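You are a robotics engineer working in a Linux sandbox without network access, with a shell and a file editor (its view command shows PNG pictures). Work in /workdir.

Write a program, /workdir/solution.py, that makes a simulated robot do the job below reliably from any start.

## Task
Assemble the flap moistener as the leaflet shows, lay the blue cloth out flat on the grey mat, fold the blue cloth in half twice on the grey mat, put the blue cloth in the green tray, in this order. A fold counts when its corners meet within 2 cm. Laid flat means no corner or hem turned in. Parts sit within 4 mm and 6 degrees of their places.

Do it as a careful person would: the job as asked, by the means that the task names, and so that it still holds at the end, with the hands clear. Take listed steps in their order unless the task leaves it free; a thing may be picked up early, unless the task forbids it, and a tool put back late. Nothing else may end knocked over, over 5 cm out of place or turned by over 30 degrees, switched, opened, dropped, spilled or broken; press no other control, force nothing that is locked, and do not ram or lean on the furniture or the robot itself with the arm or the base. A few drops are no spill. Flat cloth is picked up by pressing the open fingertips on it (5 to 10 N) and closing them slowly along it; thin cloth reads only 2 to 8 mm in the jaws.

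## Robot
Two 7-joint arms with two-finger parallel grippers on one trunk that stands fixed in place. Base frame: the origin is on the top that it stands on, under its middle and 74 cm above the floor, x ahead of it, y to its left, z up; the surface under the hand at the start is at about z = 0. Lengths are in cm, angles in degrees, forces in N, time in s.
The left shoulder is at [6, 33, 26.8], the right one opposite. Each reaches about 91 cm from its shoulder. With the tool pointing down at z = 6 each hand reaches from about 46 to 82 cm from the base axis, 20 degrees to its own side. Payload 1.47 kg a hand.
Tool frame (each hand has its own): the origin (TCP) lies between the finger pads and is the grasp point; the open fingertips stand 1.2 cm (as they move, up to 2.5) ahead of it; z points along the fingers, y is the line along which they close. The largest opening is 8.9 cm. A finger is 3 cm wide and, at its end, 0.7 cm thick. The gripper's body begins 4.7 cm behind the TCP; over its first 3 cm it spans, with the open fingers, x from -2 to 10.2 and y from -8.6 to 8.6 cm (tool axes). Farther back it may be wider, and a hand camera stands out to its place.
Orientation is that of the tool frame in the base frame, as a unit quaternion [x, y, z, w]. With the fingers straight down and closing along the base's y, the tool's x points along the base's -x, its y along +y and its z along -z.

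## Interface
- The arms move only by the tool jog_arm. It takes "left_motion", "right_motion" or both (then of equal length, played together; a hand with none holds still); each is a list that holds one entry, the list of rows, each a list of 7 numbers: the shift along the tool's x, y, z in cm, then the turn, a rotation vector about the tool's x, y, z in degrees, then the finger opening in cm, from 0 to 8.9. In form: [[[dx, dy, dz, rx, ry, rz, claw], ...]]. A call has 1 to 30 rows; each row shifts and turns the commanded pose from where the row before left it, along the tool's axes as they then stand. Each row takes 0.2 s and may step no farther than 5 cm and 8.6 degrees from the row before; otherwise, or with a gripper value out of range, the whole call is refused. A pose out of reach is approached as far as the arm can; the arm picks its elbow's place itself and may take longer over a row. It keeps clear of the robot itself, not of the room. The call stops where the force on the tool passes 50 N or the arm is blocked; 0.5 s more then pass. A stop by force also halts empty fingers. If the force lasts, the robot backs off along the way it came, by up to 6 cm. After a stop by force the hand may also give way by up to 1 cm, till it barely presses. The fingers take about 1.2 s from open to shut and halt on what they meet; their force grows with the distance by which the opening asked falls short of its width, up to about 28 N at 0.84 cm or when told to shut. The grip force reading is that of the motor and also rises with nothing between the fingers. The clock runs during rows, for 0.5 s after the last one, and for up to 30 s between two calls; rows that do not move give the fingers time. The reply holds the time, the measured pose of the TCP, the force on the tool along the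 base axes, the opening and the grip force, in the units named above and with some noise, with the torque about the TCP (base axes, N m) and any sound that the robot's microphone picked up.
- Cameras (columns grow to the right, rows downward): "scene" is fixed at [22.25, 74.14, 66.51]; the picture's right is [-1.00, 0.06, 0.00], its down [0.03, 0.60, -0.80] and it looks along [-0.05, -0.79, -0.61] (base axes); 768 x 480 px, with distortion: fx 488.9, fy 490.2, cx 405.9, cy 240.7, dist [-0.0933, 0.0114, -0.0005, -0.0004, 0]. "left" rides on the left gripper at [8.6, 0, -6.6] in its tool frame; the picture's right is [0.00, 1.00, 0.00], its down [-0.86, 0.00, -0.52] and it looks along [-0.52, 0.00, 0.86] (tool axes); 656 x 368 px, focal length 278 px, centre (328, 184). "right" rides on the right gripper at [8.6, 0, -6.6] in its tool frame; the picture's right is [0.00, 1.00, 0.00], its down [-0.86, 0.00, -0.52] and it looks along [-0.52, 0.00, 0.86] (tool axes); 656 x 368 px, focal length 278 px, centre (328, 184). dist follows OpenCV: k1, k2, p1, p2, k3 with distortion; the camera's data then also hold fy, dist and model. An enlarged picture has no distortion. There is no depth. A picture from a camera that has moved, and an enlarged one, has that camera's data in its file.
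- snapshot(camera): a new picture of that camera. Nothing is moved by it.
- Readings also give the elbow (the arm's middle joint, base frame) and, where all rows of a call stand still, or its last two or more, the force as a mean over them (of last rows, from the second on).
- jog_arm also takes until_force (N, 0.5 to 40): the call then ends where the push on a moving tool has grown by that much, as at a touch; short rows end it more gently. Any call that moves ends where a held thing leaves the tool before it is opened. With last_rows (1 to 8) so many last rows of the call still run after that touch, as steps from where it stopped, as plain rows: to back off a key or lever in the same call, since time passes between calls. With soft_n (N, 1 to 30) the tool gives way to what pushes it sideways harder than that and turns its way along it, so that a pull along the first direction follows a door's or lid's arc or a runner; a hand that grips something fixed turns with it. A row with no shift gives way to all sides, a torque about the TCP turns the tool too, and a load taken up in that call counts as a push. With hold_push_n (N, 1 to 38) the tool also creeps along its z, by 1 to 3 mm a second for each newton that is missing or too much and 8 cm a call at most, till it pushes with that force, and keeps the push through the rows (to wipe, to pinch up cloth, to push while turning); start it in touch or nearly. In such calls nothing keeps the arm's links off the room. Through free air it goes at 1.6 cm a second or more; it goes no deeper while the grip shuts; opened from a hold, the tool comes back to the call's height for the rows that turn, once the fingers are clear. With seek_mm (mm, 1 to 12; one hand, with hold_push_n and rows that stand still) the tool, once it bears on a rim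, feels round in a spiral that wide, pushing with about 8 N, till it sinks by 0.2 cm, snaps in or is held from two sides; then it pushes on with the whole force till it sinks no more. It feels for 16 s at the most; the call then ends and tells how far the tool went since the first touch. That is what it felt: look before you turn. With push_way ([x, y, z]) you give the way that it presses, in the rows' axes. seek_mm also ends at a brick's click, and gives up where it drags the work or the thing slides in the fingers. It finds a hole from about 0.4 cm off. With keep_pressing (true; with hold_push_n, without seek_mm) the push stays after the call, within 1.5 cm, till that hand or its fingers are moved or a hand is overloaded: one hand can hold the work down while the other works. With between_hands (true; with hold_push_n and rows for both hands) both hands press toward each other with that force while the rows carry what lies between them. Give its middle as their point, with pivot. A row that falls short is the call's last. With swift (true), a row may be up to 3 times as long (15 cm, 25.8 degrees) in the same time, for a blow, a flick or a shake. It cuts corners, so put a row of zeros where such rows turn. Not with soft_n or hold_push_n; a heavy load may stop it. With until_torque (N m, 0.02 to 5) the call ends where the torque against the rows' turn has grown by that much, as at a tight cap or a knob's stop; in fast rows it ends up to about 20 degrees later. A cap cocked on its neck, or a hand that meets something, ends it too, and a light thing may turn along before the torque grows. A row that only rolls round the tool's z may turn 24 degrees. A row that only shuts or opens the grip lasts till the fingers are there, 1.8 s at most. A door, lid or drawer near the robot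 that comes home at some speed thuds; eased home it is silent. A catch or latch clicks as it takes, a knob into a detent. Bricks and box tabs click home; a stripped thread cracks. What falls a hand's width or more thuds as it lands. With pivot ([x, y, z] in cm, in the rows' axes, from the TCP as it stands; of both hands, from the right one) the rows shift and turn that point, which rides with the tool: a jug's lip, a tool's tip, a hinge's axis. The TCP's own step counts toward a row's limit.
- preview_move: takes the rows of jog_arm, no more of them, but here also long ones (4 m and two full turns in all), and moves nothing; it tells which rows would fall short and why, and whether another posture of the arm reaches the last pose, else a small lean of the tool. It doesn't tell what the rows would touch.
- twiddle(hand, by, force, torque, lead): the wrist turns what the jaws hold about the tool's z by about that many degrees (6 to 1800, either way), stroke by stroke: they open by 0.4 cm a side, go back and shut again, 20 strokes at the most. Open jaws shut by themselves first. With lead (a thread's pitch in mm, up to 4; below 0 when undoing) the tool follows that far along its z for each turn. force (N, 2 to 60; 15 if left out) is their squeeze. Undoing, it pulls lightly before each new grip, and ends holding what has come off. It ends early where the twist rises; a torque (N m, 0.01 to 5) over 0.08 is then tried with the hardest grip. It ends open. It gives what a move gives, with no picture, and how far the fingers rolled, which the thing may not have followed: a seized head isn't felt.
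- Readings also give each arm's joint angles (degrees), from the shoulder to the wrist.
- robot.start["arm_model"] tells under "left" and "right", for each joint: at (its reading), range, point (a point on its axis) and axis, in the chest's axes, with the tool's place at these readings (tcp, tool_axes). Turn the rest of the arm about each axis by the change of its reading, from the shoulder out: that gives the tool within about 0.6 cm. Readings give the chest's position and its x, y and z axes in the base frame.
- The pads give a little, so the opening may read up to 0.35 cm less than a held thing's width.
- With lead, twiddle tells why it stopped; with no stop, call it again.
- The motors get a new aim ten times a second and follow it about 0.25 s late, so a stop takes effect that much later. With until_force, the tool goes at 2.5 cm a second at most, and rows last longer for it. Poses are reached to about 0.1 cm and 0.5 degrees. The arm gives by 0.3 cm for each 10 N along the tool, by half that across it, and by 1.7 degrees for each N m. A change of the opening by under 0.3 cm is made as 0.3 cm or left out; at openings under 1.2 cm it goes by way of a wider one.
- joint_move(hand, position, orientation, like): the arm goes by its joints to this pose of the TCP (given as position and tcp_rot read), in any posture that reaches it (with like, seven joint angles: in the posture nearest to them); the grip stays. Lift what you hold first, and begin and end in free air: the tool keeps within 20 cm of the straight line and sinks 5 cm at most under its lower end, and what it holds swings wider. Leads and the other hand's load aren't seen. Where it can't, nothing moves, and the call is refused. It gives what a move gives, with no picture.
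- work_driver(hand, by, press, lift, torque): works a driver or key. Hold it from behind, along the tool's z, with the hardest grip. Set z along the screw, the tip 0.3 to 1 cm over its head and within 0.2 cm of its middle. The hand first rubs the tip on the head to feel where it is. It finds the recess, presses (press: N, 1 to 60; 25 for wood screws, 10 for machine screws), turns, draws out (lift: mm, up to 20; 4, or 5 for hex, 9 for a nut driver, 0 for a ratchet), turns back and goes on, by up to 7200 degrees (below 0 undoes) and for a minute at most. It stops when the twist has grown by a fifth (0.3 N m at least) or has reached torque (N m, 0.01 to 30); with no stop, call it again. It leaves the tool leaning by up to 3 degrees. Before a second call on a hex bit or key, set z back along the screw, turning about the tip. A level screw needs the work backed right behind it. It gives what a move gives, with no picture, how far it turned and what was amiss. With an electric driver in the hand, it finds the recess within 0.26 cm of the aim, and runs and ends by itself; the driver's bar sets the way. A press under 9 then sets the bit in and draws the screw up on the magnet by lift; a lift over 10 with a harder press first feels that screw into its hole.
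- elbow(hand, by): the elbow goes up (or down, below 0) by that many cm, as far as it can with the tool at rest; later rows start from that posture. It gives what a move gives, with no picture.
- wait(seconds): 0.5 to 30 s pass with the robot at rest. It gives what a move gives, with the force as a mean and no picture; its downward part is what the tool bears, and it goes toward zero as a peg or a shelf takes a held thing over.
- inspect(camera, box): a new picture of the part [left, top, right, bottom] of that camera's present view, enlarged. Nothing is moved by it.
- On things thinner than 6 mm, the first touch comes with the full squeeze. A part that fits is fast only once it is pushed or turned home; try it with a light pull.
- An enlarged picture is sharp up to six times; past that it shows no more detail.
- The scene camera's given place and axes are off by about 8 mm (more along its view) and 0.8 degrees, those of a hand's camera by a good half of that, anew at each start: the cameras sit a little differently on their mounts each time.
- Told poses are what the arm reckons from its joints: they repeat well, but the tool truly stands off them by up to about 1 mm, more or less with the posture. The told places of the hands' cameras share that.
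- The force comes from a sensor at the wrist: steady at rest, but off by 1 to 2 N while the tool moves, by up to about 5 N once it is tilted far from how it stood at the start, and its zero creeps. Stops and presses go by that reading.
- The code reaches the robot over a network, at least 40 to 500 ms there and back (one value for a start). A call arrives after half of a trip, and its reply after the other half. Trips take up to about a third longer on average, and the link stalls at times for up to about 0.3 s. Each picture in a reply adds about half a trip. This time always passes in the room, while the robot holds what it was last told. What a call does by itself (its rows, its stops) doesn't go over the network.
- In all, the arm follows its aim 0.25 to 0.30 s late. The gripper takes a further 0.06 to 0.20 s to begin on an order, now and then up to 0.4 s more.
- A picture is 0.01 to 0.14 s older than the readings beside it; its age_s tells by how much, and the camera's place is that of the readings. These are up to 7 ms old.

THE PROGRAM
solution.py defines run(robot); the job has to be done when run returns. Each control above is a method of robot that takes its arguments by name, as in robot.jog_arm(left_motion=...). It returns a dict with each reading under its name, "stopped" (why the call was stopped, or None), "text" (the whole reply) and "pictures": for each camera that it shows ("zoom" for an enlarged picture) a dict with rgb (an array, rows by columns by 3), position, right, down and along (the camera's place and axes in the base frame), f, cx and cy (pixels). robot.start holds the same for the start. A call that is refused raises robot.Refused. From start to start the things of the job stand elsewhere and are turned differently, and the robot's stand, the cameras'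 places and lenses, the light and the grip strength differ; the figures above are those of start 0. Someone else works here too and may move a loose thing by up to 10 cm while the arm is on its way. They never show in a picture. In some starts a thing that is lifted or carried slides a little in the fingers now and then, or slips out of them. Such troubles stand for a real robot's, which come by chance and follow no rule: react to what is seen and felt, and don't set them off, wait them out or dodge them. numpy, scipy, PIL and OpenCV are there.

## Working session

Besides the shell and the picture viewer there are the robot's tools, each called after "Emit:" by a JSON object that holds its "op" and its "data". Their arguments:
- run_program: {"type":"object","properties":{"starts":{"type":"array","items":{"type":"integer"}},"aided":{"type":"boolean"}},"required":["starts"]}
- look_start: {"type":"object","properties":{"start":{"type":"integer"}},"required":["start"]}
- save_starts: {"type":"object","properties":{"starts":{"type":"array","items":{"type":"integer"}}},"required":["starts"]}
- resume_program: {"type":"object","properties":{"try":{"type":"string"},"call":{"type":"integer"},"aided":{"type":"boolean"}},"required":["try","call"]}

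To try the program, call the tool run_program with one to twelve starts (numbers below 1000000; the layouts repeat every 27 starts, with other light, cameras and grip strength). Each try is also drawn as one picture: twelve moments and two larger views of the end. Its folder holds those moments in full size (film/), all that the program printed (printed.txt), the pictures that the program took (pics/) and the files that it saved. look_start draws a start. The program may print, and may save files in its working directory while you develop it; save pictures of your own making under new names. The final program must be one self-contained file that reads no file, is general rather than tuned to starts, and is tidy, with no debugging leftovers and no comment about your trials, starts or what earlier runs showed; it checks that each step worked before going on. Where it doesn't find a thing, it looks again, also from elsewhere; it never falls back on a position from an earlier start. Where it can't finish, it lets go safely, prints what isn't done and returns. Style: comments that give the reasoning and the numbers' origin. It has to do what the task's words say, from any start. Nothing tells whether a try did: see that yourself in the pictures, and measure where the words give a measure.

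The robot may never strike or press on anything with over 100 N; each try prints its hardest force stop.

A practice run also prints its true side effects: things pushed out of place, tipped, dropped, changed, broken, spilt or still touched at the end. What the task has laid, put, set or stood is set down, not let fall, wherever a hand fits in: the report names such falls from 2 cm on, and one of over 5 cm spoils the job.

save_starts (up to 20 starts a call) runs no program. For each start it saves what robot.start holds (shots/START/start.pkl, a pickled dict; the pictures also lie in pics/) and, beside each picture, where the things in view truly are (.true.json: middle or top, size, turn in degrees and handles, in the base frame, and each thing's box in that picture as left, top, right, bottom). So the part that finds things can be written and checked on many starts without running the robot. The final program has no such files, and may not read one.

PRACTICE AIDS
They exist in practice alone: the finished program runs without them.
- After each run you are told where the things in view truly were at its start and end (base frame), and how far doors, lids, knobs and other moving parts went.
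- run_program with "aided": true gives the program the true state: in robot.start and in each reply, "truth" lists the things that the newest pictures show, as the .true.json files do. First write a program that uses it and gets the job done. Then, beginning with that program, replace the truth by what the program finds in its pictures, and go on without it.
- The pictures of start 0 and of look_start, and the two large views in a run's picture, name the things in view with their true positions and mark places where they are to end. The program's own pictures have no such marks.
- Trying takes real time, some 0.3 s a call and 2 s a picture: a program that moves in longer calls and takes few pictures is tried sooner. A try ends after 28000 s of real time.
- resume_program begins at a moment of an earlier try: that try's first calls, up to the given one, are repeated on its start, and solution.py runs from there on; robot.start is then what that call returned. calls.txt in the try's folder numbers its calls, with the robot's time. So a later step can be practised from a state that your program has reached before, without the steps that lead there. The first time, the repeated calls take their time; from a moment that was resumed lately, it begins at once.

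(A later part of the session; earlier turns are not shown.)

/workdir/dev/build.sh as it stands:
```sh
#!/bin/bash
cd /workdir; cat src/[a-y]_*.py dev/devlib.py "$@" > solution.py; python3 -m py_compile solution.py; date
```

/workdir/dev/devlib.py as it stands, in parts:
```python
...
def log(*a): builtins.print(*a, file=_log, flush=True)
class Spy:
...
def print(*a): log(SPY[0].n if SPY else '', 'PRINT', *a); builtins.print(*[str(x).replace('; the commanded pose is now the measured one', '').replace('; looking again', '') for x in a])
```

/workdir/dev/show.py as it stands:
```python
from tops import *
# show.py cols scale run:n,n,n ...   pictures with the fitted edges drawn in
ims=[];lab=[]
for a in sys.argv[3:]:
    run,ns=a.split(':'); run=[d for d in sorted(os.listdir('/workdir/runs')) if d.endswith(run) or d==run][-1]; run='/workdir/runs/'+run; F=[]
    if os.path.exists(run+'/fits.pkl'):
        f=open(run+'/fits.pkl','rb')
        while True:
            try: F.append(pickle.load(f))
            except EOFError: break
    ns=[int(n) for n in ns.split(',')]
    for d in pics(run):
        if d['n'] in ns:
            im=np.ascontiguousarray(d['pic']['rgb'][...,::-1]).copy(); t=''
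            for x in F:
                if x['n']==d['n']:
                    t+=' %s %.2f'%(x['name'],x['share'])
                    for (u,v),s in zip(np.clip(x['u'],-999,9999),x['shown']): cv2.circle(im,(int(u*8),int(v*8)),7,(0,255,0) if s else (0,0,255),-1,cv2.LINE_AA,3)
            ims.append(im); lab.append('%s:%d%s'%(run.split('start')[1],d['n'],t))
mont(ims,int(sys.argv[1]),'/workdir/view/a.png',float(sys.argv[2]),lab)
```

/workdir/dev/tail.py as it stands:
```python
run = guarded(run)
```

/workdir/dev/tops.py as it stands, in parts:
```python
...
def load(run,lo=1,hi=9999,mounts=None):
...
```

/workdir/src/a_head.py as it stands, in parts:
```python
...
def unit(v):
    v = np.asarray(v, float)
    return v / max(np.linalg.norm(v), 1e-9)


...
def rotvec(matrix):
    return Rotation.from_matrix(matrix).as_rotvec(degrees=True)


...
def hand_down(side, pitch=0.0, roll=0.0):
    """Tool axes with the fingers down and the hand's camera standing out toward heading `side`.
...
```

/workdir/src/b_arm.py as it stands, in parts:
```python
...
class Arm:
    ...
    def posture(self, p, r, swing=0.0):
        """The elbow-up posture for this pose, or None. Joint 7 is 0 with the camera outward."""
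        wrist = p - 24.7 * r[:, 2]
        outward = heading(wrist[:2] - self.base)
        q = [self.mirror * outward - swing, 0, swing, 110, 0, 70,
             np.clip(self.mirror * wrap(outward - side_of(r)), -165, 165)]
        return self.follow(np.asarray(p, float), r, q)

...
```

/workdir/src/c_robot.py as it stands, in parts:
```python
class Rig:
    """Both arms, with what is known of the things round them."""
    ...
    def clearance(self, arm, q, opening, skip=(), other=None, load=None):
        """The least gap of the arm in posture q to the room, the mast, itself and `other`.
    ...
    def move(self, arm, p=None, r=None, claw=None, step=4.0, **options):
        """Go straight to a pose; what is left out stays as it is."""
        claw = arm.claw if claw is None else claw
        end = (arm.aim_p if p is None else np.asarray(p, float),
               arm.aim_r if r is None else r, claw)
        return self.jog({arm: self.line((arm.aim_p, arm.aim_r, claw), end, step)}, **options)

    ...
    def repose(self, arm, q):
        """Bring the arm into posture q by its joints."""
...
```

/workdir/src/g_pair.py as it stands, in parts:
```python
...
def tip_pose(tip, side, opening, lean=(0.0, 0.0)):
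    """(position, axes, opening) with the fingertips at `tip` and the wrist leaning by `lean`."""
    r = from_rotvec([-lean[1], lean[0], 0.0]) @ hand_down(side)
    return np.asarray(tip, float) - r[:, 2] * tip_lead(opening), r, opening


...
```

```bash
cd /workdir; cat src/i_assemble.py
```

```text
# ---------------------------------------------------------------------------------------------
# Assembling the moistener
# ---------------------------------------------------------------------------------------------

HOVER = 6.5      # from this far over a grasp the hand's camera has the part in mid picture
LIFT = 1.3       # parts are carried this low, so that one that slips out comes to no harm
LYING = (9, 9, 0.2, 0.6, 0.6, 30)      # spreads for a part that lies on the level
ASKEW = (9, 9, 1.0, 8, 8, 30)          # and for one that may have landed on something


def grasp_pose(part, origin, side, pitch):
    """The tool's pose with the jaws shut on a part whose origin is there."""
    r = hand_down(side, pitch)
    return origin + UP * part.grip - r[:, 2] * tip_lead(part.width), r


def sides_for(part, yaw):
    """The headings of the camera with which a hand holds a part in line with this yaw."""
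    return (yaw + 90, yaw - 90) if part.round else (yaw, yaw + 180)


class Assembly:
    """The leaflet's steps: the well on the foot, then wick, roller and collar on the well."""

    def __init__(self, rig, mat, views):
        self.rig, self.mat = rig, mat
        self.foot, self.well, self.wick, self.roller, self.collar = self.parts = (
            Foot(), Well(), Wick(), Roller(), Collar())
        self.built, known = [self.foot], []
        for part in (self.foot, self.well, self.wick, self.collar, self.roller):
            part.put(*search(views, part, (28, 0), 70, known)[0][1:])
            known.append(part)
        self.rig.obstacles["chock"] = Box(self.roller.p, self.roller.yaw, 5.5, 5.5, 1.2)
        self.note()

    def note(self):
        self.rig.obstacles.update({part.name: part.box() for part in self.parts})

    def others(self, part):
        return [other for other in self.parts if other is not part]

    def bearer(self, part):
        return self.foot if part is self.well else self.well

    # ---- finding ----

    def sight(self, arm, part, spans, spreads=LYING, view=None):
        """Correct a part's pose from where the hand is; False if it is not there."""
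        view = view or self.rig.look(arm, part.corners(spans[0]))
        spans = (*spans[:5], 0 if part.round else spans[5])
        screens = [other for other in self.others(part) if dist(other.p, part.p) < 15
                   and not (part in self.built and other in self.built)]
        found = Fit(view, part, spreads, screens=screens).adopt(spans)
        self.note()
        return found

    def examine(self, part, spans, spreads=LYING):
        """Like sight(), with whichever idle hand gets the best view."""
        view = self.rig.look_down(part.corners(1.0), 25, enlarge=True)
        return self.sight(None, part, spans, spreads, view)

    def hunt(self, part):
        """Find a part that is not where it was: round that place first, then all over the top."""
        last, views, tried = at(part.p, 0), [], []
        taken = [other for other in self.others(part) if other not in self.built]
        rounds = [[last], [last], [last + at(22 * way(a), 0) for a in (0, 90, 180, 270)]]
        for spots, reach in zip(rounds, (16, 25, 50)):
            for spot in spots:
                try:
                    views.append(self.rig.look_down(
                        Box(spot, 0, 16, 16, 1).corners()[::2], 45,
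                        not_from=views[-1].pose()[0] if views else None))
                except Trouble:
                    continue
            for score, xy, yaw in search(views, part, last, reach, taken)[:3] if views else ():
                if score < 0.12 or any(dist(xy, other) < 1.5 for other in tried):
                    continue
                tried.append(xy)
                part.put(xy, yaw, part.p[2] if part in self.built else None)
                try:
                    if self.examine(part, (2, 2, 0, 0, 0, 18), ASKEW):
                        return
                except Trouble:
                    continue
            part.put(last, part.yaw, part.p[2])
        raise Trouble(f"the {part.name} is not to be found")

    def hunt_base(self):
        """Find the foot, with what stands on it; the well shows best once it is there."""
        lead = self.built[min(len(self.built) - 1, 1)]
        if not self.examine(lead, (2, 2, 0, 0, 0, 18)):
            self.hunt(lead)
        self.align(lead)

    def align(self, lead):
        """Have the parts that are built so far stand where this one of them is seen."""
        for part in self.built:
            part.put(lead.p, lead.yaw, 0 if part is self.foot else self.seat_of(part)[2])
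        self.note()

    def seat_of(self, part):
        return self.bearer(part).p + UP * part.seat

    # ---- choosing a hand ----

    def room(self, arm, part, origin, side, pitch, skip):
        """The clearance for taking or leaving a part there, and for hovering over that place."""
        (p, r), least = grasp_pose(part, origin, side, pitch), 2.5
        other = self.rig.fixed_bulk(self.rig.other(arm))
        for rise in (0, HOVER):
            room, q = self.rig.best_posture(arm, p + UP * rise, r, part.width + part.spare, skip,
                                            other)
            if q is None:
                return room
            least = min(least, room)
        return least - max(abs(q[6]) - 110, 0) / 40

    def placings(self, arm, part, pitch, seat, yaw):
        """(clearance, side) of the better way round for this hand to put a part in its place."""
        skip = [other.name for other in (part, *self.built, self.well)]
        return max((self.room(arm, part, seat, side, pitch, skip)
                    - abs(wrap(side - side_of(arm.r))) / 900 * arm.busy, side)
                   for side in sides_for(part, yaw))

    def takings(self, part):
        """{(arm, pitch): (clearance, side)} for the ways to take a part where it lies."""
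        sides = range(0, 360, 30) if part.round else (part.yaw, part.yaw + 180)
        skip = [part.name] + [other.name for other in self.built if dist(other.p, part.p) < 4]
        skip += ["chock"] * (part is self.roller)
        return {(arm, pitch): max((self.room(arm, part, part.p, side, pitch, skip)
                                   - abs(pitch) / 30, side) for side in sides)
                for arm in self.rig.arms.values() for pitch in part.pitches}

    def best_way(self, part, takings, seat, yaw):
        """(clearance, arm, side, pitch) of the best way to take a part and put it in place."""
        best = (-99.0, None, 0, 0)
        for (arm, pitch), (room, side) in sorted(takings.items(), key=lambda item: -item[1][0]):
            if room > best[0]:
                room = min(room, self.placings(arm, part, pitch, seat, yaw)[0] - abs(pitch) / 30)
                best = max(best, (room, arm, side, pitch), key=lambda way_: way_[0])
        return best

    # ---- the foot ----

    def make_room(self):
        """Slide the foot a little where it lies too close to the robot for the hands to work."""
        foot, rest = self.foot, self.parts[1:]
        takings = {part: self.takings(part) for part in rest}
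        limits = {part: min(max(takings[part].values())[0], 1.3) for part in rest}

        def lack(xy):
            """How much less room the hands have at a foot there than they have anyway."""
            return max(limits[part] - self.best_way(
                part, takings[part], at(xy, part.seat + (part is not self.well)), foot.yaw)[0]
                for part in rest)

        for _ in range(3):
            now = lack(foot.p)
            if now < 0.5:
                return
            slides = []
            for wall, aside in itertools.product(range(0, 360, 90), (0, 25, -25)):
                for length in (3, 6, 9, 13):
                    end = foot.p[:2] + length * way(foot.yaw + wall + aside)
                    lane = self.lane(end)
                    if lane < -0.5:
                        break
                    # The cloth will need the middle of the mat.
                    cost = (max(lack(end), 0) + length / 30 + abs(aside) / 100 + max(1 - lane, 0)
                            + max(25 - dist(end, self.mat[:2]), 0) / 6)
                    slides.append((cost, wall, end))
            for cost, wall, end in sorted(slides, key=lambda slide: slide[0])[:6]:
                if cost < now and self.slide(foot.yaw + wall, 3.3 if wall % 180 == 0 else 1.9, end):
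                    break
            else:
                return
            self.hunt_base()

    def lane(self, end):
        """The least gap to other things that the foot has at the end and midway of a slide."""
        foot = self.foot
        rim = Foot.outline[::3, :3] @ foot.r.T
        points = np.vstack([rim + at(foot.p[:2] + (end - foot.p[:2]) * s, 0) for s in (0.5, 1)])
        robot = np.vstack([MAST[:1]] + [arm.shape[:1] for arm in self.rig.arms.values()])
        return min(gap(np.c_[points, np.ones(len(points))], robot),
                   *(thing.distance(points).min() for name, thing in self.rig.obstacles.items()
                     if name != foot.name))

    def slide(self, toward, reach, end):
        """Draw the foot to `end` with shut fingertips in its pocket; False if no hand can."""
        rig, foot = self.rig, self.foot
        start = at(foot.p[:2] + way(toward) * reach, 1.0)
        shift = at(end - foot.p[:2] + way(toward) * 0.3, 0)
        options = []
        for arm, side, lean in itertools.product(rig.arms.values(), (90, -90), LEANS):
            p, r, _ = tip_pose(start, toward + side, 0, lean)
            other = rig.fixed_bulk(rig.other(arm))
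            room = min(rig.best_posture(arm, p + step, r, 0, [foot.name], other)[0]
                       for step in (0 * UP, 4 * UP, shift))
            options.append((min(room, 2) - np.linalg.norm(lean) / 30, arm, p, r))
        room, arm, p, r = max(options, key=lambda option: option[0])
        if room < -1:
            return False
        rig.travel(arm, p + 4 * UP, r, 0, [foot.name])
        rig.move(arm, p + 1.2 * UP)
        rig.move(arm, p - 0.3 * UP, step=0.15, until_force=2.5)
        if arm.p[2] - p[2] < 0.95:
            rig.move(arm, arm.aim_p + 0.1 * UP)
            rig.move(arm, arm.aim_p + shift, step=0.5, until_force=18)
            foot.p = foot.p + at(arm.p - p, 0) - at(way(toward) * 0.3, 0)
        rig.move(arm, arm.aim_p - at(way(toward) * 0.4, 0))
        rig.move(arm, arm.aim_p + 6 * UP)
        return True

    # ---- taking and placing ----

    def take(self, part):
        """Pick a part up; returns the arm and its pitch."""
        rig = self.rig
        for _ in range(3):
            room, arm, side, pitch = self.best_way(part, self.takings(part), self.seat_of(part),
                                                   self.bearer(part).yaw)
            if room < -1.5:
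                raise Trouble(f"no hand can take the {part.name} to its place")
            p, r = grasp_pose(part, part.p, side, pitch)
            rig.travel(arm, p + HOVER * UP, r, part.width + part.spare)
            before, yaw = part.p, part.yaw
            if not self.sight(arm, part, (2, 2, 0, 0, 0, 18), LYING if part.p[2] < 0.5 else ASKEW):
                self.hunt(part)
            elif dist(before, part.p) < 1.2 and (part.round or abs(wrap(yaw - part.yaw)) < 10):
                break
        else:
            raise Trouble(f"the {part.name} does not stay put")
        p, r = grasp_pose(part, part.p, side + (0 if part.round else wrap(part.yaw - yaw)), pitch)
        rig.move(arm, p + UP * (part.size[2] - part.grip + 1.0), r)
        if rig.move(arm, p, step=0.4, until_force=4):
            raise Trouble(f"the fingers met something beside the {part.name}")
        rig.settle(arm, p, r, 0.08)
        # Asking for 1 cm less than the width gives the full squeeze.
        rig.move(arm, claw=part.width - 1.0)
        if not -0.6 < arm.opening - part.width < 0.35:
            raise Trouble(f"the jaws did not shut on the {part.name}")
        arm.busy, self.held = True, (arm.r.T @ (part.p - arm.p), arm.r.T @ part.r)
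        if rig.move(arm, p + UP * (LIFT + 1.2 * (part is self.roller)), step=0.8):
            raise Trouble(f"the {part.name} slipped")
        return arm, pitch

    def follow_hand(self, arm, part):
        part.p, part.r = arm.p + arm.r @ self.held[0], arm.r @ self.held[1]

    def carry(self, arm, part, origin, side, pitch):
        """Bring the held part's origin to a place, as low over the top as the things allow."""
        self.follow_hand(arm, part)
        hull = part.hull()[::4]
        r = hand_down(side, pitch)
        self.rig.travel(arm, origin - r @ self.held[0], r, skip=[part.name],
                        load=np.c_[(hull - arm.p) @ arm.r, np.zeros(len(hull))])

    def free_spot(self, arm, part, near, lengths, side, pitch):
        """The spot of the top nearest the held part, at one of these lengths from a point."""
        self.follow_hand(arm, part)
        hull = (part.hull()[::4] - part.p) @ arm.r @ hand_down(side, pitch).T
        things = [thing for name, thing in self.rig.obstacles.items() if name != part.name]
        for length in lengths:
            spots = [at(near[:2] + length * way(bearing), 0) for bearing in range(0, 360, 15)]
            for spot in sorted(spots, key=lambda spot: dist(spot, part.p)):
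                if (min(thing.distance(hull + spot).min() for thing in things) > 1.2
                        and self.room(arm, part, spot + UP * LIFT, side, pitch, [part.name]) > 1):
                    return spot
        return None

    def see_held(self, arm, part):
        """Measure how the part sits in the fingers now: it may have slid or turned in them."""
        self.follow_hand(arm, part)
        view = self.rig.look(arm, part.corners(1.2))
        for sink, spans in ((0, (0.6, 0, 0.6, 0, 9, 0)), (1.2, (2.0, 0, 1.8, 0, 30, 0))):
            part.p = part.p + sink * arm.r[:, 2]
            fit = Fit(view, part, (3, 0.1, 1.0, 0.7, 12, 0.7), arm.r)
            if fit.adopt(spans) and (sink or fit.share > 0.75):
                self.held = (arm.r.T @ (part.p - arm.p), arm.r.T @ part.r)
                return
            self.follow_hand(arm, part)
        raise Trouble(f"the {part.name} is not seen in the fingers")

    def aim(self, arm, part, origin, yaw):
        """The tool's pose that has the held part level, in line with this yaw and its origin there."""
        along = part.r[:, 0]
        if part.round:
            along = np.cross(np.cross(part.r[:, 2], arm.r[:, 1]), part.r[:, 2])
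        top = np.cross(along, np.cross(UP, along)) if part is self.roller else part.r[:, 2]
        want = at(way(heading(along) + wrap(yaw - heading(along), 180)), 0)
        swing = Rotation.align_vectors([want, UP], [unit(along), unit(top)])[0].as_matrix()
        half = part.size[2] / 2
        return origin + UP * half + swing @ (arm.p - part.middle()), swing @ arm.r

    def place(self, arm, part, pitch):
        """Set the held part into its place and let go."""
        rig, bearer = self.rig, self.bearer(part)
        for attempt in range(5):
            room, side = self.placings(arm, part, pitch, self.seat_of(part), bearer.yaw)
            if room < -1.5:
                raise Trouble(f"this hand cannot put the {part.name} in its place")
            beside = self.free_spot(arm, part, bearer.p, (8, 10, 12, 14), side, pitch)
            if beside is not None and dist(part.p[:2], bearer.p[:2]) > 15:
                self.carry(arm, part, beside + UP * LIFT, side, pitch)
                self.see_held(arm, part)
            # Held a little high and back, the part leaves its place open to the camera.
            self.carry(arm, part, at(bearer.p[:2] - way(side) * (1.5 if room > 1.5 else 0),
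                                     bearer.p[2] + part.entry + 2.5), side, pitch)
            self.see_held(arm, part)
            view = rig.look(arm, bearer.corners(1.0))
            view.hide(part.hull())
            screens = [other for other in self.built if other is not bearer]
            fit = Fit(view, bearer, LYING, screens=screens, least=0.25)
            if not fit.adopt((0.4, 0.4, 0, 0, 0, 3)):
                self.hunt_base()
                continue
            seat = self.seat_of(part)
            p, r = self.aim(arm, part, seat, bearer.yaw)
            upright = grasp_pose(part, seat, side_of(r), pitch)
            if dist(p, upright[0]) > (0.75 if part.round else 1.6) or np.linalg.norm(
                    rotvec(r.T @ upright[1])) > (9 if part.round else 18):
                raise Trouble(f"the {part.name} has slid too far in the fingers")
            if self.insert(arm, part, p, r):
                return
        raise Trouble(f"the {part.name} does not go into its place")

    def insert(self, arm, part, p, r):
        """Lower the held part to its place; there let go and rise. False if it is held up."""
        rig, over = self.rig, p + UP * (part.entry - part.seat + 0.5)
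        if rig.move(arm, at(over, arm.aim_p[2]), r, step=1.5) or rig.move(arm, over, step=1.5):
            raise Trouble(f"the {part.name} slipped")
        rig.settle(arm, over, r)
        stopped = rig.move(arm, p + UP * (part.short - 0.15), step=0.15, until_force=5)
        if stopped and "left the tool" in stopped:
            raise Trouble(f"the {part.name} slipped")
        if arm.p[2] - p[2] > part.short + 0.3:
            rig.move(arm, over + 1.5 * UP, step=1.5)
            return False
        if stopped:
            rig.move(arm, arm.p + 0.05 * UP)
        opening = part.width + (0.3 if part.round else part.spare)
        rig.jog({arm: [(arm.aim_p, arm.aim_r, opening)]})
        arm.busy = False
        rig.move(arm, over + UP * (0.5 - part.grip), step=0.8)
        rig.move(arm, p + UP * (HOVER + 1), claw=part.width + part.spare)
        return True

    def in_place(self, part, arm=None):
        """Look whether a part sits in its place, to better than the task's 4 mm and 6 degrees."""
        bearer = self.bearer(part)
        view = (self.rig.look(arm, bearer.corners(1.0)) if arm else
                self.rig.look_down(bearer.corners(1.0), 25, enlarge=True))
        part.put(bearer.p, bearer.yaw, self.seat_of(part)[2])
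        if part.round and not Fit(view, bearer, LYING).adopt((0.8, 0.8, 0, 0, 0, 6)):
            return False
        seen = Fit(view, part, (9, 9, 0.6, 4, 4, 30), screens=self.built, least=0.3).adopt(
            (1.6, 1.6, 0.8, 0, 0, 0 if part.round else 12))
        miss = part.middle() - self.seat_of(part) - UP * part.size[2] / 2
        lean = abs(part.r[2, 0]) if part is self.roller else np.hypot(*part.r[:2, 2])
        # But for the wick, a part that lies level at the right height can only be in its place.
        return (seen and np.hypot(*miss[:2]) < (0.34 if part.round else 0.5) and abs(miss[2]) < 0.3
                and lean < np.radians(4)
                and (part.round or abs(wrap(part.yaw - bearer.yaw, 180)) < 4))

    def let_go(self, part):
        """After trouble: set down whatever is still held, and lift the hands clear."""
        for arm in self.rig.arms.values():
            if arm.busy:
                if arm.opening > part.width - 0.7:
                    self.set_down(arm, part)
                self.follow_hand(arm, part)
                part.put(part.p, part.yaw)
                arm.busy = False
            if arm.p[2] < 13:
                self.rig.move(arm, at(arm.aim_p, 13), step=2)

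    def set_down(self, arm, part):
        """Stand the held part on the nearest free spot of the top and open the jaws."""
        rig, side = self.rig, side_of(arm.r)
        self.follow_hand(arm, part)
        spot = self.free_spot(arm, part, part.p, (0, 4, 8, 12, 16, 22), side, 0)
        if spot is not None and dist(spot[:2], part.p[:2]) > 1:
            self.carry(arm, part, at(spot, part.p[2] + 2), side, 0)
            self.follow_hand(arm, part)
        rig.move(arm, *self.aim(arm, part, at(part.p, min(part.p[2], 3)), part.yaw), step=2)
        rig.move(arm, arm.aim_p - 3.5 * UP, step=0.25, until_force=4)
        rig.move(arm, claw=part.width + part.spare)

    def add(self, part):
        """One step of the leaflet, done anew until the part is seen in its place."""
        for _ in range(7):
            try:
                arm, pitch = self.take(part)
                self.place(arm, part, pitch)
                if self.in_place(part, arm) or self.in_place(part):
                    self.built.append(part)
                    return self.align(self.well)
            except Trouble as trouble:
                print(f"{part.name}: {trouble}; looking again")
                self.let_go(part)
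                self.hunt(part)
        raise Trouble(f"the {part.name} is not in its place")

    def build(self):
        self.hunt_base()
        self.make_room()
        for part in self.parts[1:]:
            self.add(part)
```

```bash
cd /workdir/dev; H=19 python3 outs.py 3 1.3 start5:66,83,105 start3:107 start14:118 start23:63; sed -n '60,84p' ../runs/020_start5/spy.txt | cut -c1-330
```

```text
60 351 165.7 jog_arm {} L25 p[17.75, 31.86, 3.03] f[-0.4, -1.5, 14.1] o0.24 q[-14, -25, -1, 178, 15, 52, 17] R25 p[39.81, 30.86, 3.16] f[-0.4, 0.0, 0.1] o0.19 q[62, 72, -2, 34, 2, 72, 106]
61 357 168.7 jog_arm {} L1 p[17.74, 31.87, 3.07] f[-0.1, 0.1, 0.4] o3.17 q[-14, -25, -1, 178, 15, 52, 17] R1 p[39.74, 30.82, 3.03] f[-0.2, 0.2, 0.5] o3.2 q[62, 72, -2, 35, 2, 72, 106]
62 360 170.3 jog_arm {} L4 p[17.66, 31.83, 4.52] f[0.0, 0.1, -0.1] o3.17 q[-14, -30, -1, 178, 14, 57, 18] R4 p[39.7, 30.74, 5.17] f[-0.3, 0.1, 0.6] o3.2 q[63, 70, -2, 35, 2, 74, 106] left hand out of reach, approached as far as the arm can: row 1 (row 1: the arm would meet the robot's body; short by 0.7 cm and 0.0 degrees)
63 362 171.4 jog_arm {} L13 p[17.66, 31.83, 4.52] f[0.2, 0.0, 0.0] o3.17 q[-14, -30, -1, 178, 14, 57, 18] left hand out of reach, approached as far as the arm can: row 1 (row 1: the arm would meet the robot's body; short by 2.5 cm and 0.0 degrees)
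64 367 177.6 jog_arm {} R22 p[46.15, -32.94, 36.18] f[-0.2, 0.0, 0.2] o3.2 q[18, -15, -15, 110, -4, 84, 4]
65 370 180.9 jog_arm {} L13 p[27.61, 19.39, 36.21] f[0.2, -0.1, -0.1] o8.88 q[17, -68, 7, 150, 10, 72, -8]
66 371  snapshot {'camera': 'left'}
67 377 186.3 jog_arm {} L9 p[15.01, 6.12, 11.52] f[0.3, 0.2, 0.0] o3.36 q[33, -34, 40, 161, 28, 49, 4]
68 381 190.3 jog_arm {} R13 p[41.9, 6.01, 11.64] f[-0.1, -0.1, 0.4] o3.47 q[43, 18, 4, 112, -1, 48, 4]
69 382 191.5 jog_arm {} L3 p[15.02, 5.97, 4.03] f[0.8, -0.3, -0.1] o3.36 q[27, -15, 50, 165, 27, 27, 7] R3 p[41.98, 5.95, 4.15] f[-0.3, 0.1, 0.2] o3.47 q[43, 26, 4, 114, -2, 38, 5]
70 385 193.5 jog_arm {'until_force': 3} L8 p[15.11, 6.01, 2.66] f[0.0, -0.3, 1.4] o3.36 q[24, -11, 52, 165, 23, 22, 10] stopped in row 7 (left hand): the force on the tool changed by as much as was asked; the commanded pose now lies on the row's line, as far along as the tool got
71 393 195.7 jog_arm {'until_force': 3} R8 p[41.98, 5.91, 2.56] f[0.3, 0.5, 1.6] o3.47 q[43, 28, 4, 114, -3, 36, 5] stopped in row 8 (right hand): the force on the tool changed by as much as was asked; the commanded pose now lies on the row's line, as far along as the tool got
72 394  snapshot {'camera': 'right'}
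73 400 198.1 jog_arm {'hold_push_n': 7} L8 p[16.29, 7.07, 2.65] f[-0.1, -0.2, 6.4] o0.19 q[24, -12, 50, 166, 24, 22, 7]
74 408 200.4 jog_arm {'hold_push_n': 7} R8 p[41.06, 7.17, 2.56] f[1.0, -1.4, 7.1] o0.24 q[44, 29, 4, 114, -3, 36, 7]
75 422 203.7 jog_arm {} L10 p[16.9, -2.99, 32.23] f[0.2, -0.2, -0.2] o0.16 q[14, -31, 44, 120, 22, 83, 51] R10 p[39.39, -3.09, 32.11] f[-0.1, 0.4, 0.0] o0.24 q[44, -5, -2, 108, 0, 78, 42]
76 430 206.2 jog_arm {'until_force': 2.5} L19 p[14.01, -2.95, 32.27] f[1.7, 0.2, -0.3] o0.16 q[17, -34, 45, 121, 24, 84, 53] R19 p[42.21, -3.08, 32.05] f[-1.3, 0.4, 0.2] o0.24 q[43, -1, -3, 103, 0, 78, 40] stopped in row 9 (right hand): the force on the tool changed by as much as was asked; the commanded pose now lies on the row
77 450 212.0 jog_arm {} L25 p[15.51, 28.67, 5.11] f[0.2, -0.2, -0.2] o0.0 q[0, -36, 33, 177, 19, 63, 50] R25 p[42.09, 29.31, 4.21] f[-0.1, 0.1, 0.1] o0.24 q[58, 58, 0, 61, 6, 52, 97] left hand out of reach, approached as far as the arm can: row 24 (row 24: the arm would meet the robot's body; short by 1.4 cm and 5.0 degrees) sto
78 453 212.8 jog_arm {} R1 p[42.08, 29.3, 4.21] f[-0.3, 0.1, 0.2] o0.24 q[58, 57, 0, 61, 6, 52, 97]
79 456 214.2 jog_arm {} L1 p[15.72, 28.55, 5.15] f[3.3, -1.8, -1.0] o3.2 q[0, -36, 33, 176, 19, 63, 50] R1 p[42.08, 29.3, 4.2] f[-0.1, 0.1, 0.0] o3.23 q[58, 57, 0, 61, 6, 52, 97]
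80 457 216.2 jog_arm {} L3 p[15.48, 28.56, 12.04] f[0.1, 0.0, -0.2] o3.2 q[1, -51, 26, 171, 15, 84, 48] R3 p[42.05, 29.29, 11.98] f[-0.1, 0.2, 0.2] o3.23 q[58, 52, 0, 58, 5, 61, 98]
81 460 219.3 jog_arm {} L11 p[27.16, 54.2, 35.96] f[-0.3, 0.0, -0.4] o3.2 q[-18, -36, -18, 125, -10, 89, 11]
82 463 222.3 jog_arm {} R8 p[27.57, 19.18, 36.09] f[0.4, 0.3, 0.1] o8.88 q[83, 25, -6, 64, -22, 98, 105]
83 463  snapshot {'camera': 'right'}
84 468 226.4 jog_arm {} R11 p[40.63, -13.18, 35.92] f[-0.1, -0.1, 0.4] o8.88 q[56, -16, -22, 111, -6, 84, 5]
```

View /workdir/view/a.png

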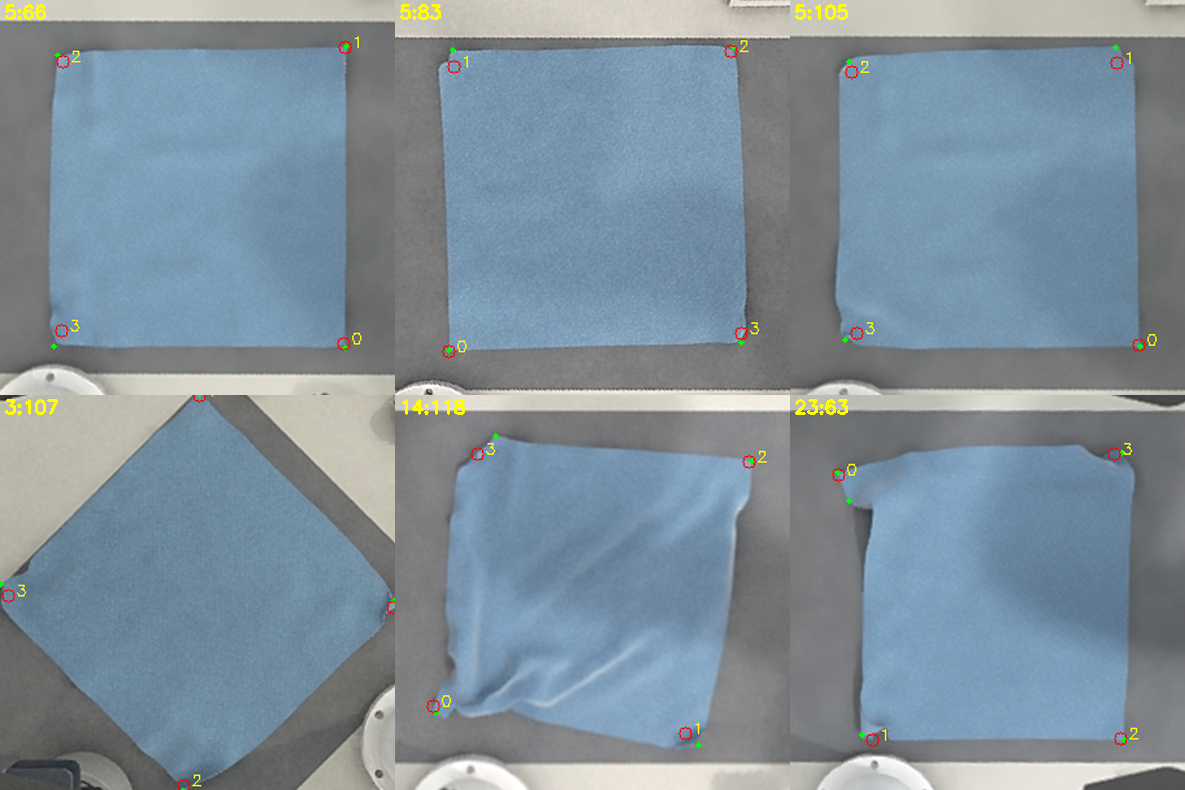

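```bash
cd /workdir/dev; cat layouts.py; cat > lay2.py <<'E'
import json,glob,numpy as np
for s in range(27):
    T={}
    for f in glob.glob(f'/workdir/shots/{s}/pics/*.true.json')+glob.glob(f'/workdir/shots/{s}/*.true.json'):
        d=json.load(open(f)); d=d if isinstance(d,list) else d.get('things',d)
        for x in d: T.setdefault(x['name'],{}).update(x)
    def g(k):
        for n,x in T.items():
            if k in n:
                c=x.get('centre') or x.get('top'); return '%s(%5.1f,%5.1f)%4d'%(k[:4],c[0],c[1],x.get('yaw',0))
        return '%-21s'%(k[:4]+'?')
    print('%2d'%s,*[g(k) for k in ('mat','tray','foot','leaflet','shirt')], len(T))
print(list(T))
E
python3 lay2.py
```

```text
from t_feas import *
ims=[]
for s in range(27):
    rig,T=start_rig(s); im=np.full((230,330,3),255,np.uint8); K=1.9
    P=lambda p:(int(165-p[1]*K),int(200-p[0]*K))
    for n,t in T.items():
        c=t.get('centre',t.get('top'))
        if c is None or 'size' not in t or 'switch' in n: continue
        col={'grey mat':(120,120,120),'green tray':(0,160,0),'blue cloth':(255,80,0),'moistener foot':(0,0,220),'blue well':(150,0,0),'felt wick':(0,140,255)}.get(n,(0,190,190) if 'shirt' in n else (0,0,0))
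        q=placed(np.array([[a*t['size'][0]/2,b*t['size'][1]/2,0] for a,b in((1,1),(1,-1),(-1,-1),(-1,1))]),(c[0],c[1],t.get('yaw',0)))
        cv2.polylines(im,[np.int32([P(x) for x in q])],True,col,1,cv2.LINE_AA)
    for c in((0,0),(6,33),(6,-33)): cv2.circle(im,P(c),int(6*K),(0,0,0),-1)
    cv2.putText(im,str(s),(4,18),0,.6,(0,0,0),2); ims.append(im)
    m=T.get('grey mat'); print(s,m and (m['top'][:2],m['yaw']),end=' | ')
ims+=[ims[0]*0+255]*3
cv2.imwrite('../view/a.png',np.vstack([np.hstack(ims[i:i+5]) for i in range(0,30,5)]))
 0 mat?                  tray( 24.7,-52.2) -89 foot(  4.8,-13.0) -59 leaf( 62.2,-27.9)-101 shir?                 10
 1 mat( 28.3, 19.0) -90 tray( 26.7,-42.4) -93 foot( 19.8, -6.2) -89 leaf( 62.1,-18.4) -82 shir?                 10
 2 mat( 28.3, 24.0) -90 tray( 24.9,-39.0) -96 foot( 27.2, -5.6)-102 leaf( 62.9,-13.5) -86 shir?                 10
 3 mat?                  tray( 53.7,-55.8) -43 foot( 19.2,-39.1)  60 leaf( 61.0, -8.6) -52 shir?                 9
 4 mat?                  tray( 27.6,-38.2) -86 foot( 20.0, -5.3)-138 leaf( 57.7,-17.2) -82 shir?                 9
 5 mat( 28.3, 19.0) -90 tray( 28.0,-43.8) -89 foot( 26.2, -7.3)-179 leaf( 58.1,-16.3) -89 shir?                 10
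 6 mat( 16.0,  6.6)  45 tray( 58.7, 52.0)  39 foot( 46.1, 12.2)  31 leaf( 26.9, 58.4)  39 shir?                 10
 7 mat?                  tray( 27.0,-43.2) -82 foot( 15.9, -9.1)   7 leaf( 58.3,-12.1) -83 shir?                 9
 8 mat( 13.6, -9.0) -45 tray( 60.3,-50.9) -39 foot( 26.1,-35.0) 104 leaf( 63.4,-13.7) -47 shir?                 10
 9 mat( 23.3, 14.0) -90 tray( 28.3,-47.8) -84 foot(  1.0,-16.6) 169 leaf( 56.2,-19.9) -95 shir?                 10
10 mat( 28.3, 19.0) -90 tray( 27.9,-43.5) -96 foot( 25.0, -9.8) -98 leaf( 66.6,-17.5) -91 shir?                 10
11 mat( 28.3, 19.0) -90 tray( 31.8,-42.2) -87 foot( 23.6,-11.7)-170 leaf( 59.2,-14.8) -89 shir?                 10
12 mat?                  tray( 56.7,-54.0) -51 foot( 25.5,-39.3) -74 leaf( 68.4,-10.8) -47 shir?                 9
13 mat( 28.3, 19.0) -90 tray( 34.4,-45.7) -90 foot( 11.2, -6.9) -97 leaf( 63.9,-14.8) -88 shir?                 10
14 mat( 28.3, 19.0) -90 tray( 27.9,-44.0) -93 foot( 21.6,-11.6)  76 leaf( 63.8,-21.9) -92 shir?                 11
15 mat( 28.3, 19.0) -90 tray( 28.8,-43.8) -97 foot( 16.9, -5.3)-115 leaf( 60.6,-14.5) -92 shir?                 10
16 mat?                  tray( 32.4,-45.1) -88 foot( 16.3,-11.0)-131 leaf( 66.7,-18.4) -90 shir?                 9
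17 mat?                  tray( 27.2,-48.7) -82 foot( 10.7,-11.5) -59 leaf( 60.9,-22.1)-101 shir?                 9
18 mat?                  tray( 57.9,-52.6) -45 foot( 23.7,-43.7) -13 leaf( 65.3,-15.3) -43 shir?                 9
19 mat?                  tray( 26.9,-45.1) -90 foot( 26.6,-10.8)-168 leaf( 65.4,-18.2) -86 shir?                 8
20 mat( 28.3, 24.0) -90 tray( 31.8,-38.0) -89 foot( 16.2, -2.3)  66 leaf( 59.5,-15.5) -93 shir?                 10
21 mat?                  tray( 28.3,-43.4) -93 foot( 11.3, -8.0)-108 leaf( 62.0,-19.1) -78 shir?                 9
22 mat( 13.6, -9.0) -45 tray( 61.1,-49.5) -54 foot( 24.0,-39.8) 152 leaf( 67.3,-16.7) -37 shir?                 10
23 mat( 28.3, 19.0) -90 tray( 31.5,-43.7) -93 foot( 16.4,-10.3) -79 leaf( 63.1,-15.7) -80 shir?                 10
24 mat( 28.3, 19.0) -90 tray( 27.8,-44.9) -93 foot( 26.4,-11.4) -88 leaf( 58.5,-22.0) -97 shir?                 10
25 mat( 13.6, -9.0) -45 tray( 58.4,-51.5) -40 foot( 23.8,-44.1)  54 leaf( 63.9, -9.8) -47 shir?                 9
26 mat( 28.3, 19.0) -90 tray( 27.0,-44.1) -92 foot( 18.6, -9.3)-127 leaf( 64.9,-21.6) -89 shir?                 10
['moistener foot', 'blue well', 'felt wick', 'white roller', 'steel collar', 'blue cloth', 'grey mat', 'green tray', 'moistener leaflet', 'roller chock']
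```

```bash
cd /workdir/dev; cat > exp13.py <<'E'
def run(robot):
    robot = Spy(robot); rig = Rig(robot); L, R = rig.arms['left'], rig.arms['right']
    rig.repose(R, R.posture(np.array([25., -50, 36]), hand_down(-40)))
    out = []
    for side in (45, -135, -45, 0, 90):
        p, r, _ = tip_pose((42, 27, 25), side, 0)
        rig.repose(L, L.posture(p, r)); rig.move(L, claw=0)
        for lean in (0, 12, 24, 36):
            row = []
            for x in (23, 21, 19.5, 18, 16.5, 15):
                d = unit(np.array([x, 27.]) - L.base)
                poses = [tip_pose((x + 14, 27, 12), side, 0, d * lean * 0.5), tip_pose((x + 3, 27, 4), side, 0, d * lean), tip_pose((x, 27, 0.5), side, 0, d * lean),
                         tip_pose((x, 27, 0.5), side, 3, d * lean), tip_pose((x, 27, 4), side, 3, d * lean), tip_pose((x + 6, 27, 12), side, 3, d * lean)]
                rows, p0, r0 = [], L.aim_p, L.aim_r
                for p, r, c in poses:
                    rows.append([*(r0.T @ (p - p0)).tolist(), *rotvec(r0.T @ r).tolist(), float(c)]); p0, r0 = p, r
                t = robot.preview_move(left_motion=[rows])['text']
                q = L.posture(*poses[2][:2]); c = rig.clearance(L, q, 3)
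                out.append((side, lean, x, t, c)); 
                row.append('%s/%.1f' % ('X' if 'short' in t else 'ok', c))
            log(side, lean, row)
    pickle.dump(out, open('prev.pkl', 'wb'))
    log(out[0][3]); log(out[5][3]); log(out[11][3])
E
./build.sh dev/exp13.py dev/tail.py; python3 show.py 3 0.6 start1:59,60,96 start13:54,73 start25:36,79,80; sed -n '57,61p' ../runs/020_start1/spy.txt | cut -c1-200;  sed -n '77,82p' ../runs/020_start25/spy.txt | cut -c1-250
```

```text
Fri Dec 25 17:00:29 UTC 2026
57 322 132.3 jog_arm {'hold_push_n': 7} L8 p[42.28, -1.21, 2.84] f[1.5, 1.1, 7.8] o0.75 q[38, 24, 4, 121, -3, 34, -43]
58 343 138.7 jog_arm {} L29 p[43.44, 32.03, 12.09] f[-0.3, 0.2, -0.2] o0.27 q[31, -14, -26, 151, -30, 36, -106]
59 351 142.2 jog_arm {} R13 p[19.95, 9.46, 19.74] f[0.0, -0.2, -0.3] o8.88 q[50, -13, 27, 141, -23, 35, 64]
60 352  snapshot {'camera': 'right'}
61 358 143.7 jog_arm {} L3 p[43.3, 32.07, 3.79] f[0.1, 0.0, 0.9] o0.27 q[29, 2, -27, 154, -33, 16, -101]
77 425 184.7 jog_arm {} L1 p[1.72, -11.57, 2.92] f[1.2, -0.7, 2.6] o3.17 q[73, 24, 26, 121, -25, 50, 27] R1 p[20.9, -30.06, 3.12] f[-0.9, 0.3, 1.9] o3.23 q[3, -18, -15, 174, 16, 48, -23]
78 430 186.2 jog_arm {} L4 p[1.62, -11.45, 12.01] f[0.4, 0.3, 0.3] o3.17 q[70, 13, 30, 119, -17, 61, 20] R4 p[20.73, -29.89, 12.05] f[-0.7, -0.3, 0.0] o3.19 q[0, -41, -11, 169, 9, 73, -12]
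79 432 189.2 jog_arm {} R10 p[44.77, -43.34, 36.08] f[-0.1, -0.5, -0.3] o3.23 q[-5, -15, -7, 110, -2, 84, 1]
80 438 192.0 jog_arm {} L15 p[6.42, -10.7, 13.98] f[0.3, 0.2, -0.2] o3.17 q[66, 9, 28, 120, -15, 63, 18] left hand out of reach, approached as far as the arm can: row 2 (row 2: the arm would meet the other arm; short by 2.5 cm and 3.0 degrees)
81 443 195.0 jog_arm {} L13 p[6.4, -10.72, 13.98] f[0.3, 0.2, -0.1] o3.17 q[66, 9, 28, 120, -15, 63, 18] left hand out of reach, approached as far as the arm can: row 1 (row 1: the arm would meet the other arm; short by 4.0 cm and 4.0 degrees)
```

Emit:
{"op": "run_program", "data": {"starts": [5]}}

```text
start 5: the program ran to its end; ended at 38 s after 131 calls; force stops 0; side effects: none; picture: runs/021_start5/film.png
truly, at the start (base frame, cm): moistener foot middle [26.2, -7.3, 0.8], turned -179.0 degrees; blue well middle [2.9, -14.0, 2.6], turned 49.0 degrees; felt wick middle [38.6, -19.2, 0.9], turned -36.0 degrees; white roller middle [18.2, -21.0, 2.2], turned 0.0 degrees; steel collar middle [40.1, -7.5, 0.6], turned -83.0 degrees; blue cloth middle [28.6, 22.8, 2.3], its own corners [[25.7, 25.3, 0.1], [28.1, 12.7, 0.9], [26.0, 23.3, 5.3], [24.8, 31.8, 0.1]], 22% lying open; grey mat top [28.3, 19.0, 0.0], turned -90.0 degrees; green tray top [28.0, -43.8, 0.4], turned -89.0 degrees; moistener leaflet middle [58.1, -16.3, 13.3], turned -89.0 degrees; roller chock middle [18.3, -21.0, 0.6], turned -91.0 degrees; green tray middle [28.0, -43.8, 1.1], turned -89.0 degrees
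truly, at the end (base frame, cm): moistener foot middle [26.2, -7.3, 0.8], turned -179.0 degrees; blue well middle [2.9, -14.0, 2.6], turned 49.0 degrees; felt wick middle [38.6, -19.2, 0.9], turned -36.0 degrees; white roller middle [18.2, -21.0, 2.2], turned 0.0 degrees; steel collar middle [40.1, -7.5, 0.6], turned -83.0 degrees; blue cloth middle [28.6, 22.8, 2.3], its own corners [[25.7, 25.3, 0.1], [28.1, 12.7, 0.9], [26.0, 23.3, 5.3], [24.8, 31.8, 0.1]], 22% lying open; grey mat top [28.3, 19.0, 0.0], turned -90.0 degrees; green tray top [28.0, -43.8, 0.4], turned -89.0 degrees; green tray middle [28.0, -43.8, 1.1], turned -89.0 degrees; yellow t-shirt middle [28.8, 54.4, 5.2], its own corners (two of the hem, then the upper outer ends) [[38.5, 57.5, 4.9], [38.2, 51.0, 5.5], [31.6, 48.8, 5.0], [31.0, 60.0, 5.0]], the middle of its top edge [38.7, 54.5, 4.7], 28% lying open; folded yellow t-shirt middle [30.6, 53.8, 3.0], turned -89.0 degrees; folded yellow t-shirt middle [30.1, 54.2, 1.0], turned -91.0 degrees
```

```bash
cd /workdir; cut -c1-420 runs/021_start5/log.txt
```

```text
45 0 ['ok/-99.0', 'X/-99.0', 'X/-99.0', 'X/-99.0', 'X/-99.0', 'X/-99.0']
45 12 ['ok/4.8', 'ok/4.8', 'ok/-99.0', 'ok/-99.0', 'ok/-99.0', 'X/-99.0']
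45 24 ['ok/4.0', 'ok/4.0', 'ok/4.0', 'ok/4.0', 'ok/3.2', 'ok/1.8']
45 36 ['ok/3.1', 'ok/3.1', 'ok/3.0', 'ok/3.0', 'ok/3.0', 'ok/2.6']
-135 0 ['ok/-99.0', 'X/-99.0', 'X/-99.0', 'X/-99.0', 'X/-99.0', 'X/-99.0']
-135 12 ['ok/4.8', 'ok/4.8', 'ok/-99.0', 'ok/-99.0', 'ok/-99.0', 'X/-99.0']
-135 24 ['ok/4.0', 'ok/4.0', 'ok/4.0', 'ok/4.0', 'ok/3.2', 'ok/1.8']
-135 36 ['ok/3.1', 'ok/3.1', 'ok/3.0', 'ok/3.0', 'ok/3.0', 'ok/2.6']
-45 0 ['ok/-99.0', 'X/-99.0', 'X/-99.0', 'X/-99.0', 'X/-99.0', 'X/-99.0']
-45 12 ['ok/5.0', 'ok/5.0', 'ok/-99.0', 'ok/-99.0', 'ok/-99.0', 'X/-99.0']
-45 24 ['ok/4.5', 'ok/4.5', 'ok/4.6', 'ok/4.6', 'ok/4.1', 'ok/2.9']
-45 36 ['ok/2.4', 'ok/2.3', 'ok/2.2', 'ok/2.2', 'ok/2.1', 'ok/2.0']
0 0 ['ok/-99.0', 'X/-99.0', 'X/-99.0', 'X/-99.0', 'X/-99.0', 'X/-99.0']
0 12 ['ok/5.1', 'ok/5.0', 'ok/-99.0', 'ok/-99.0', 'ok/-99.0', 'X/-99.0']
0 24 ['ok/4.6', 'ok/4.6', 'ok/4.5', 'ok/4.5', 'ok/3.7', 'ok/2.4']
0 36 ['ok/2.2', 'ok/2.3', 'ok/2.3', 'ok/2.4', 'ok/2.6', 'ok/2.7']
90 0 ['ok/-99.0', 'X/-99.0', 'X/-99.0', 'X/-99.0', 'X/-99.0', 'X/-99.0']
90 12 ['ok/4.7', 'ok/4.8', 'ok/-99.0', 'ok/-99.0', 'ok/-99.0', 'X/-99.0']
90 24 ['ok/4.0', 'ok/4.0', 'ok/4.0', 'ok/4.0', 'ok/3.4', 'ok/2.2']
90 36 ['ok/3.0', 'ok/3.0', 'ok/3.1', 'ok/3.1', 'ok/3.1', 'ok/2.5']
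every row is in reach
left hand would fall short: row 2, 3, 4, 5 (row 2: joint 2, 4 at its end (1 is at the shoulder); short by 2.7 cm and 0.0 degrees; another posture of the arm reaches the last pose)
left hand would fall short: row 3, 4 (row 3: the arm would meet the robot's body; short by 1.9 cm and 0.0 degrees; another posture of the arm reaches the last pose)
```

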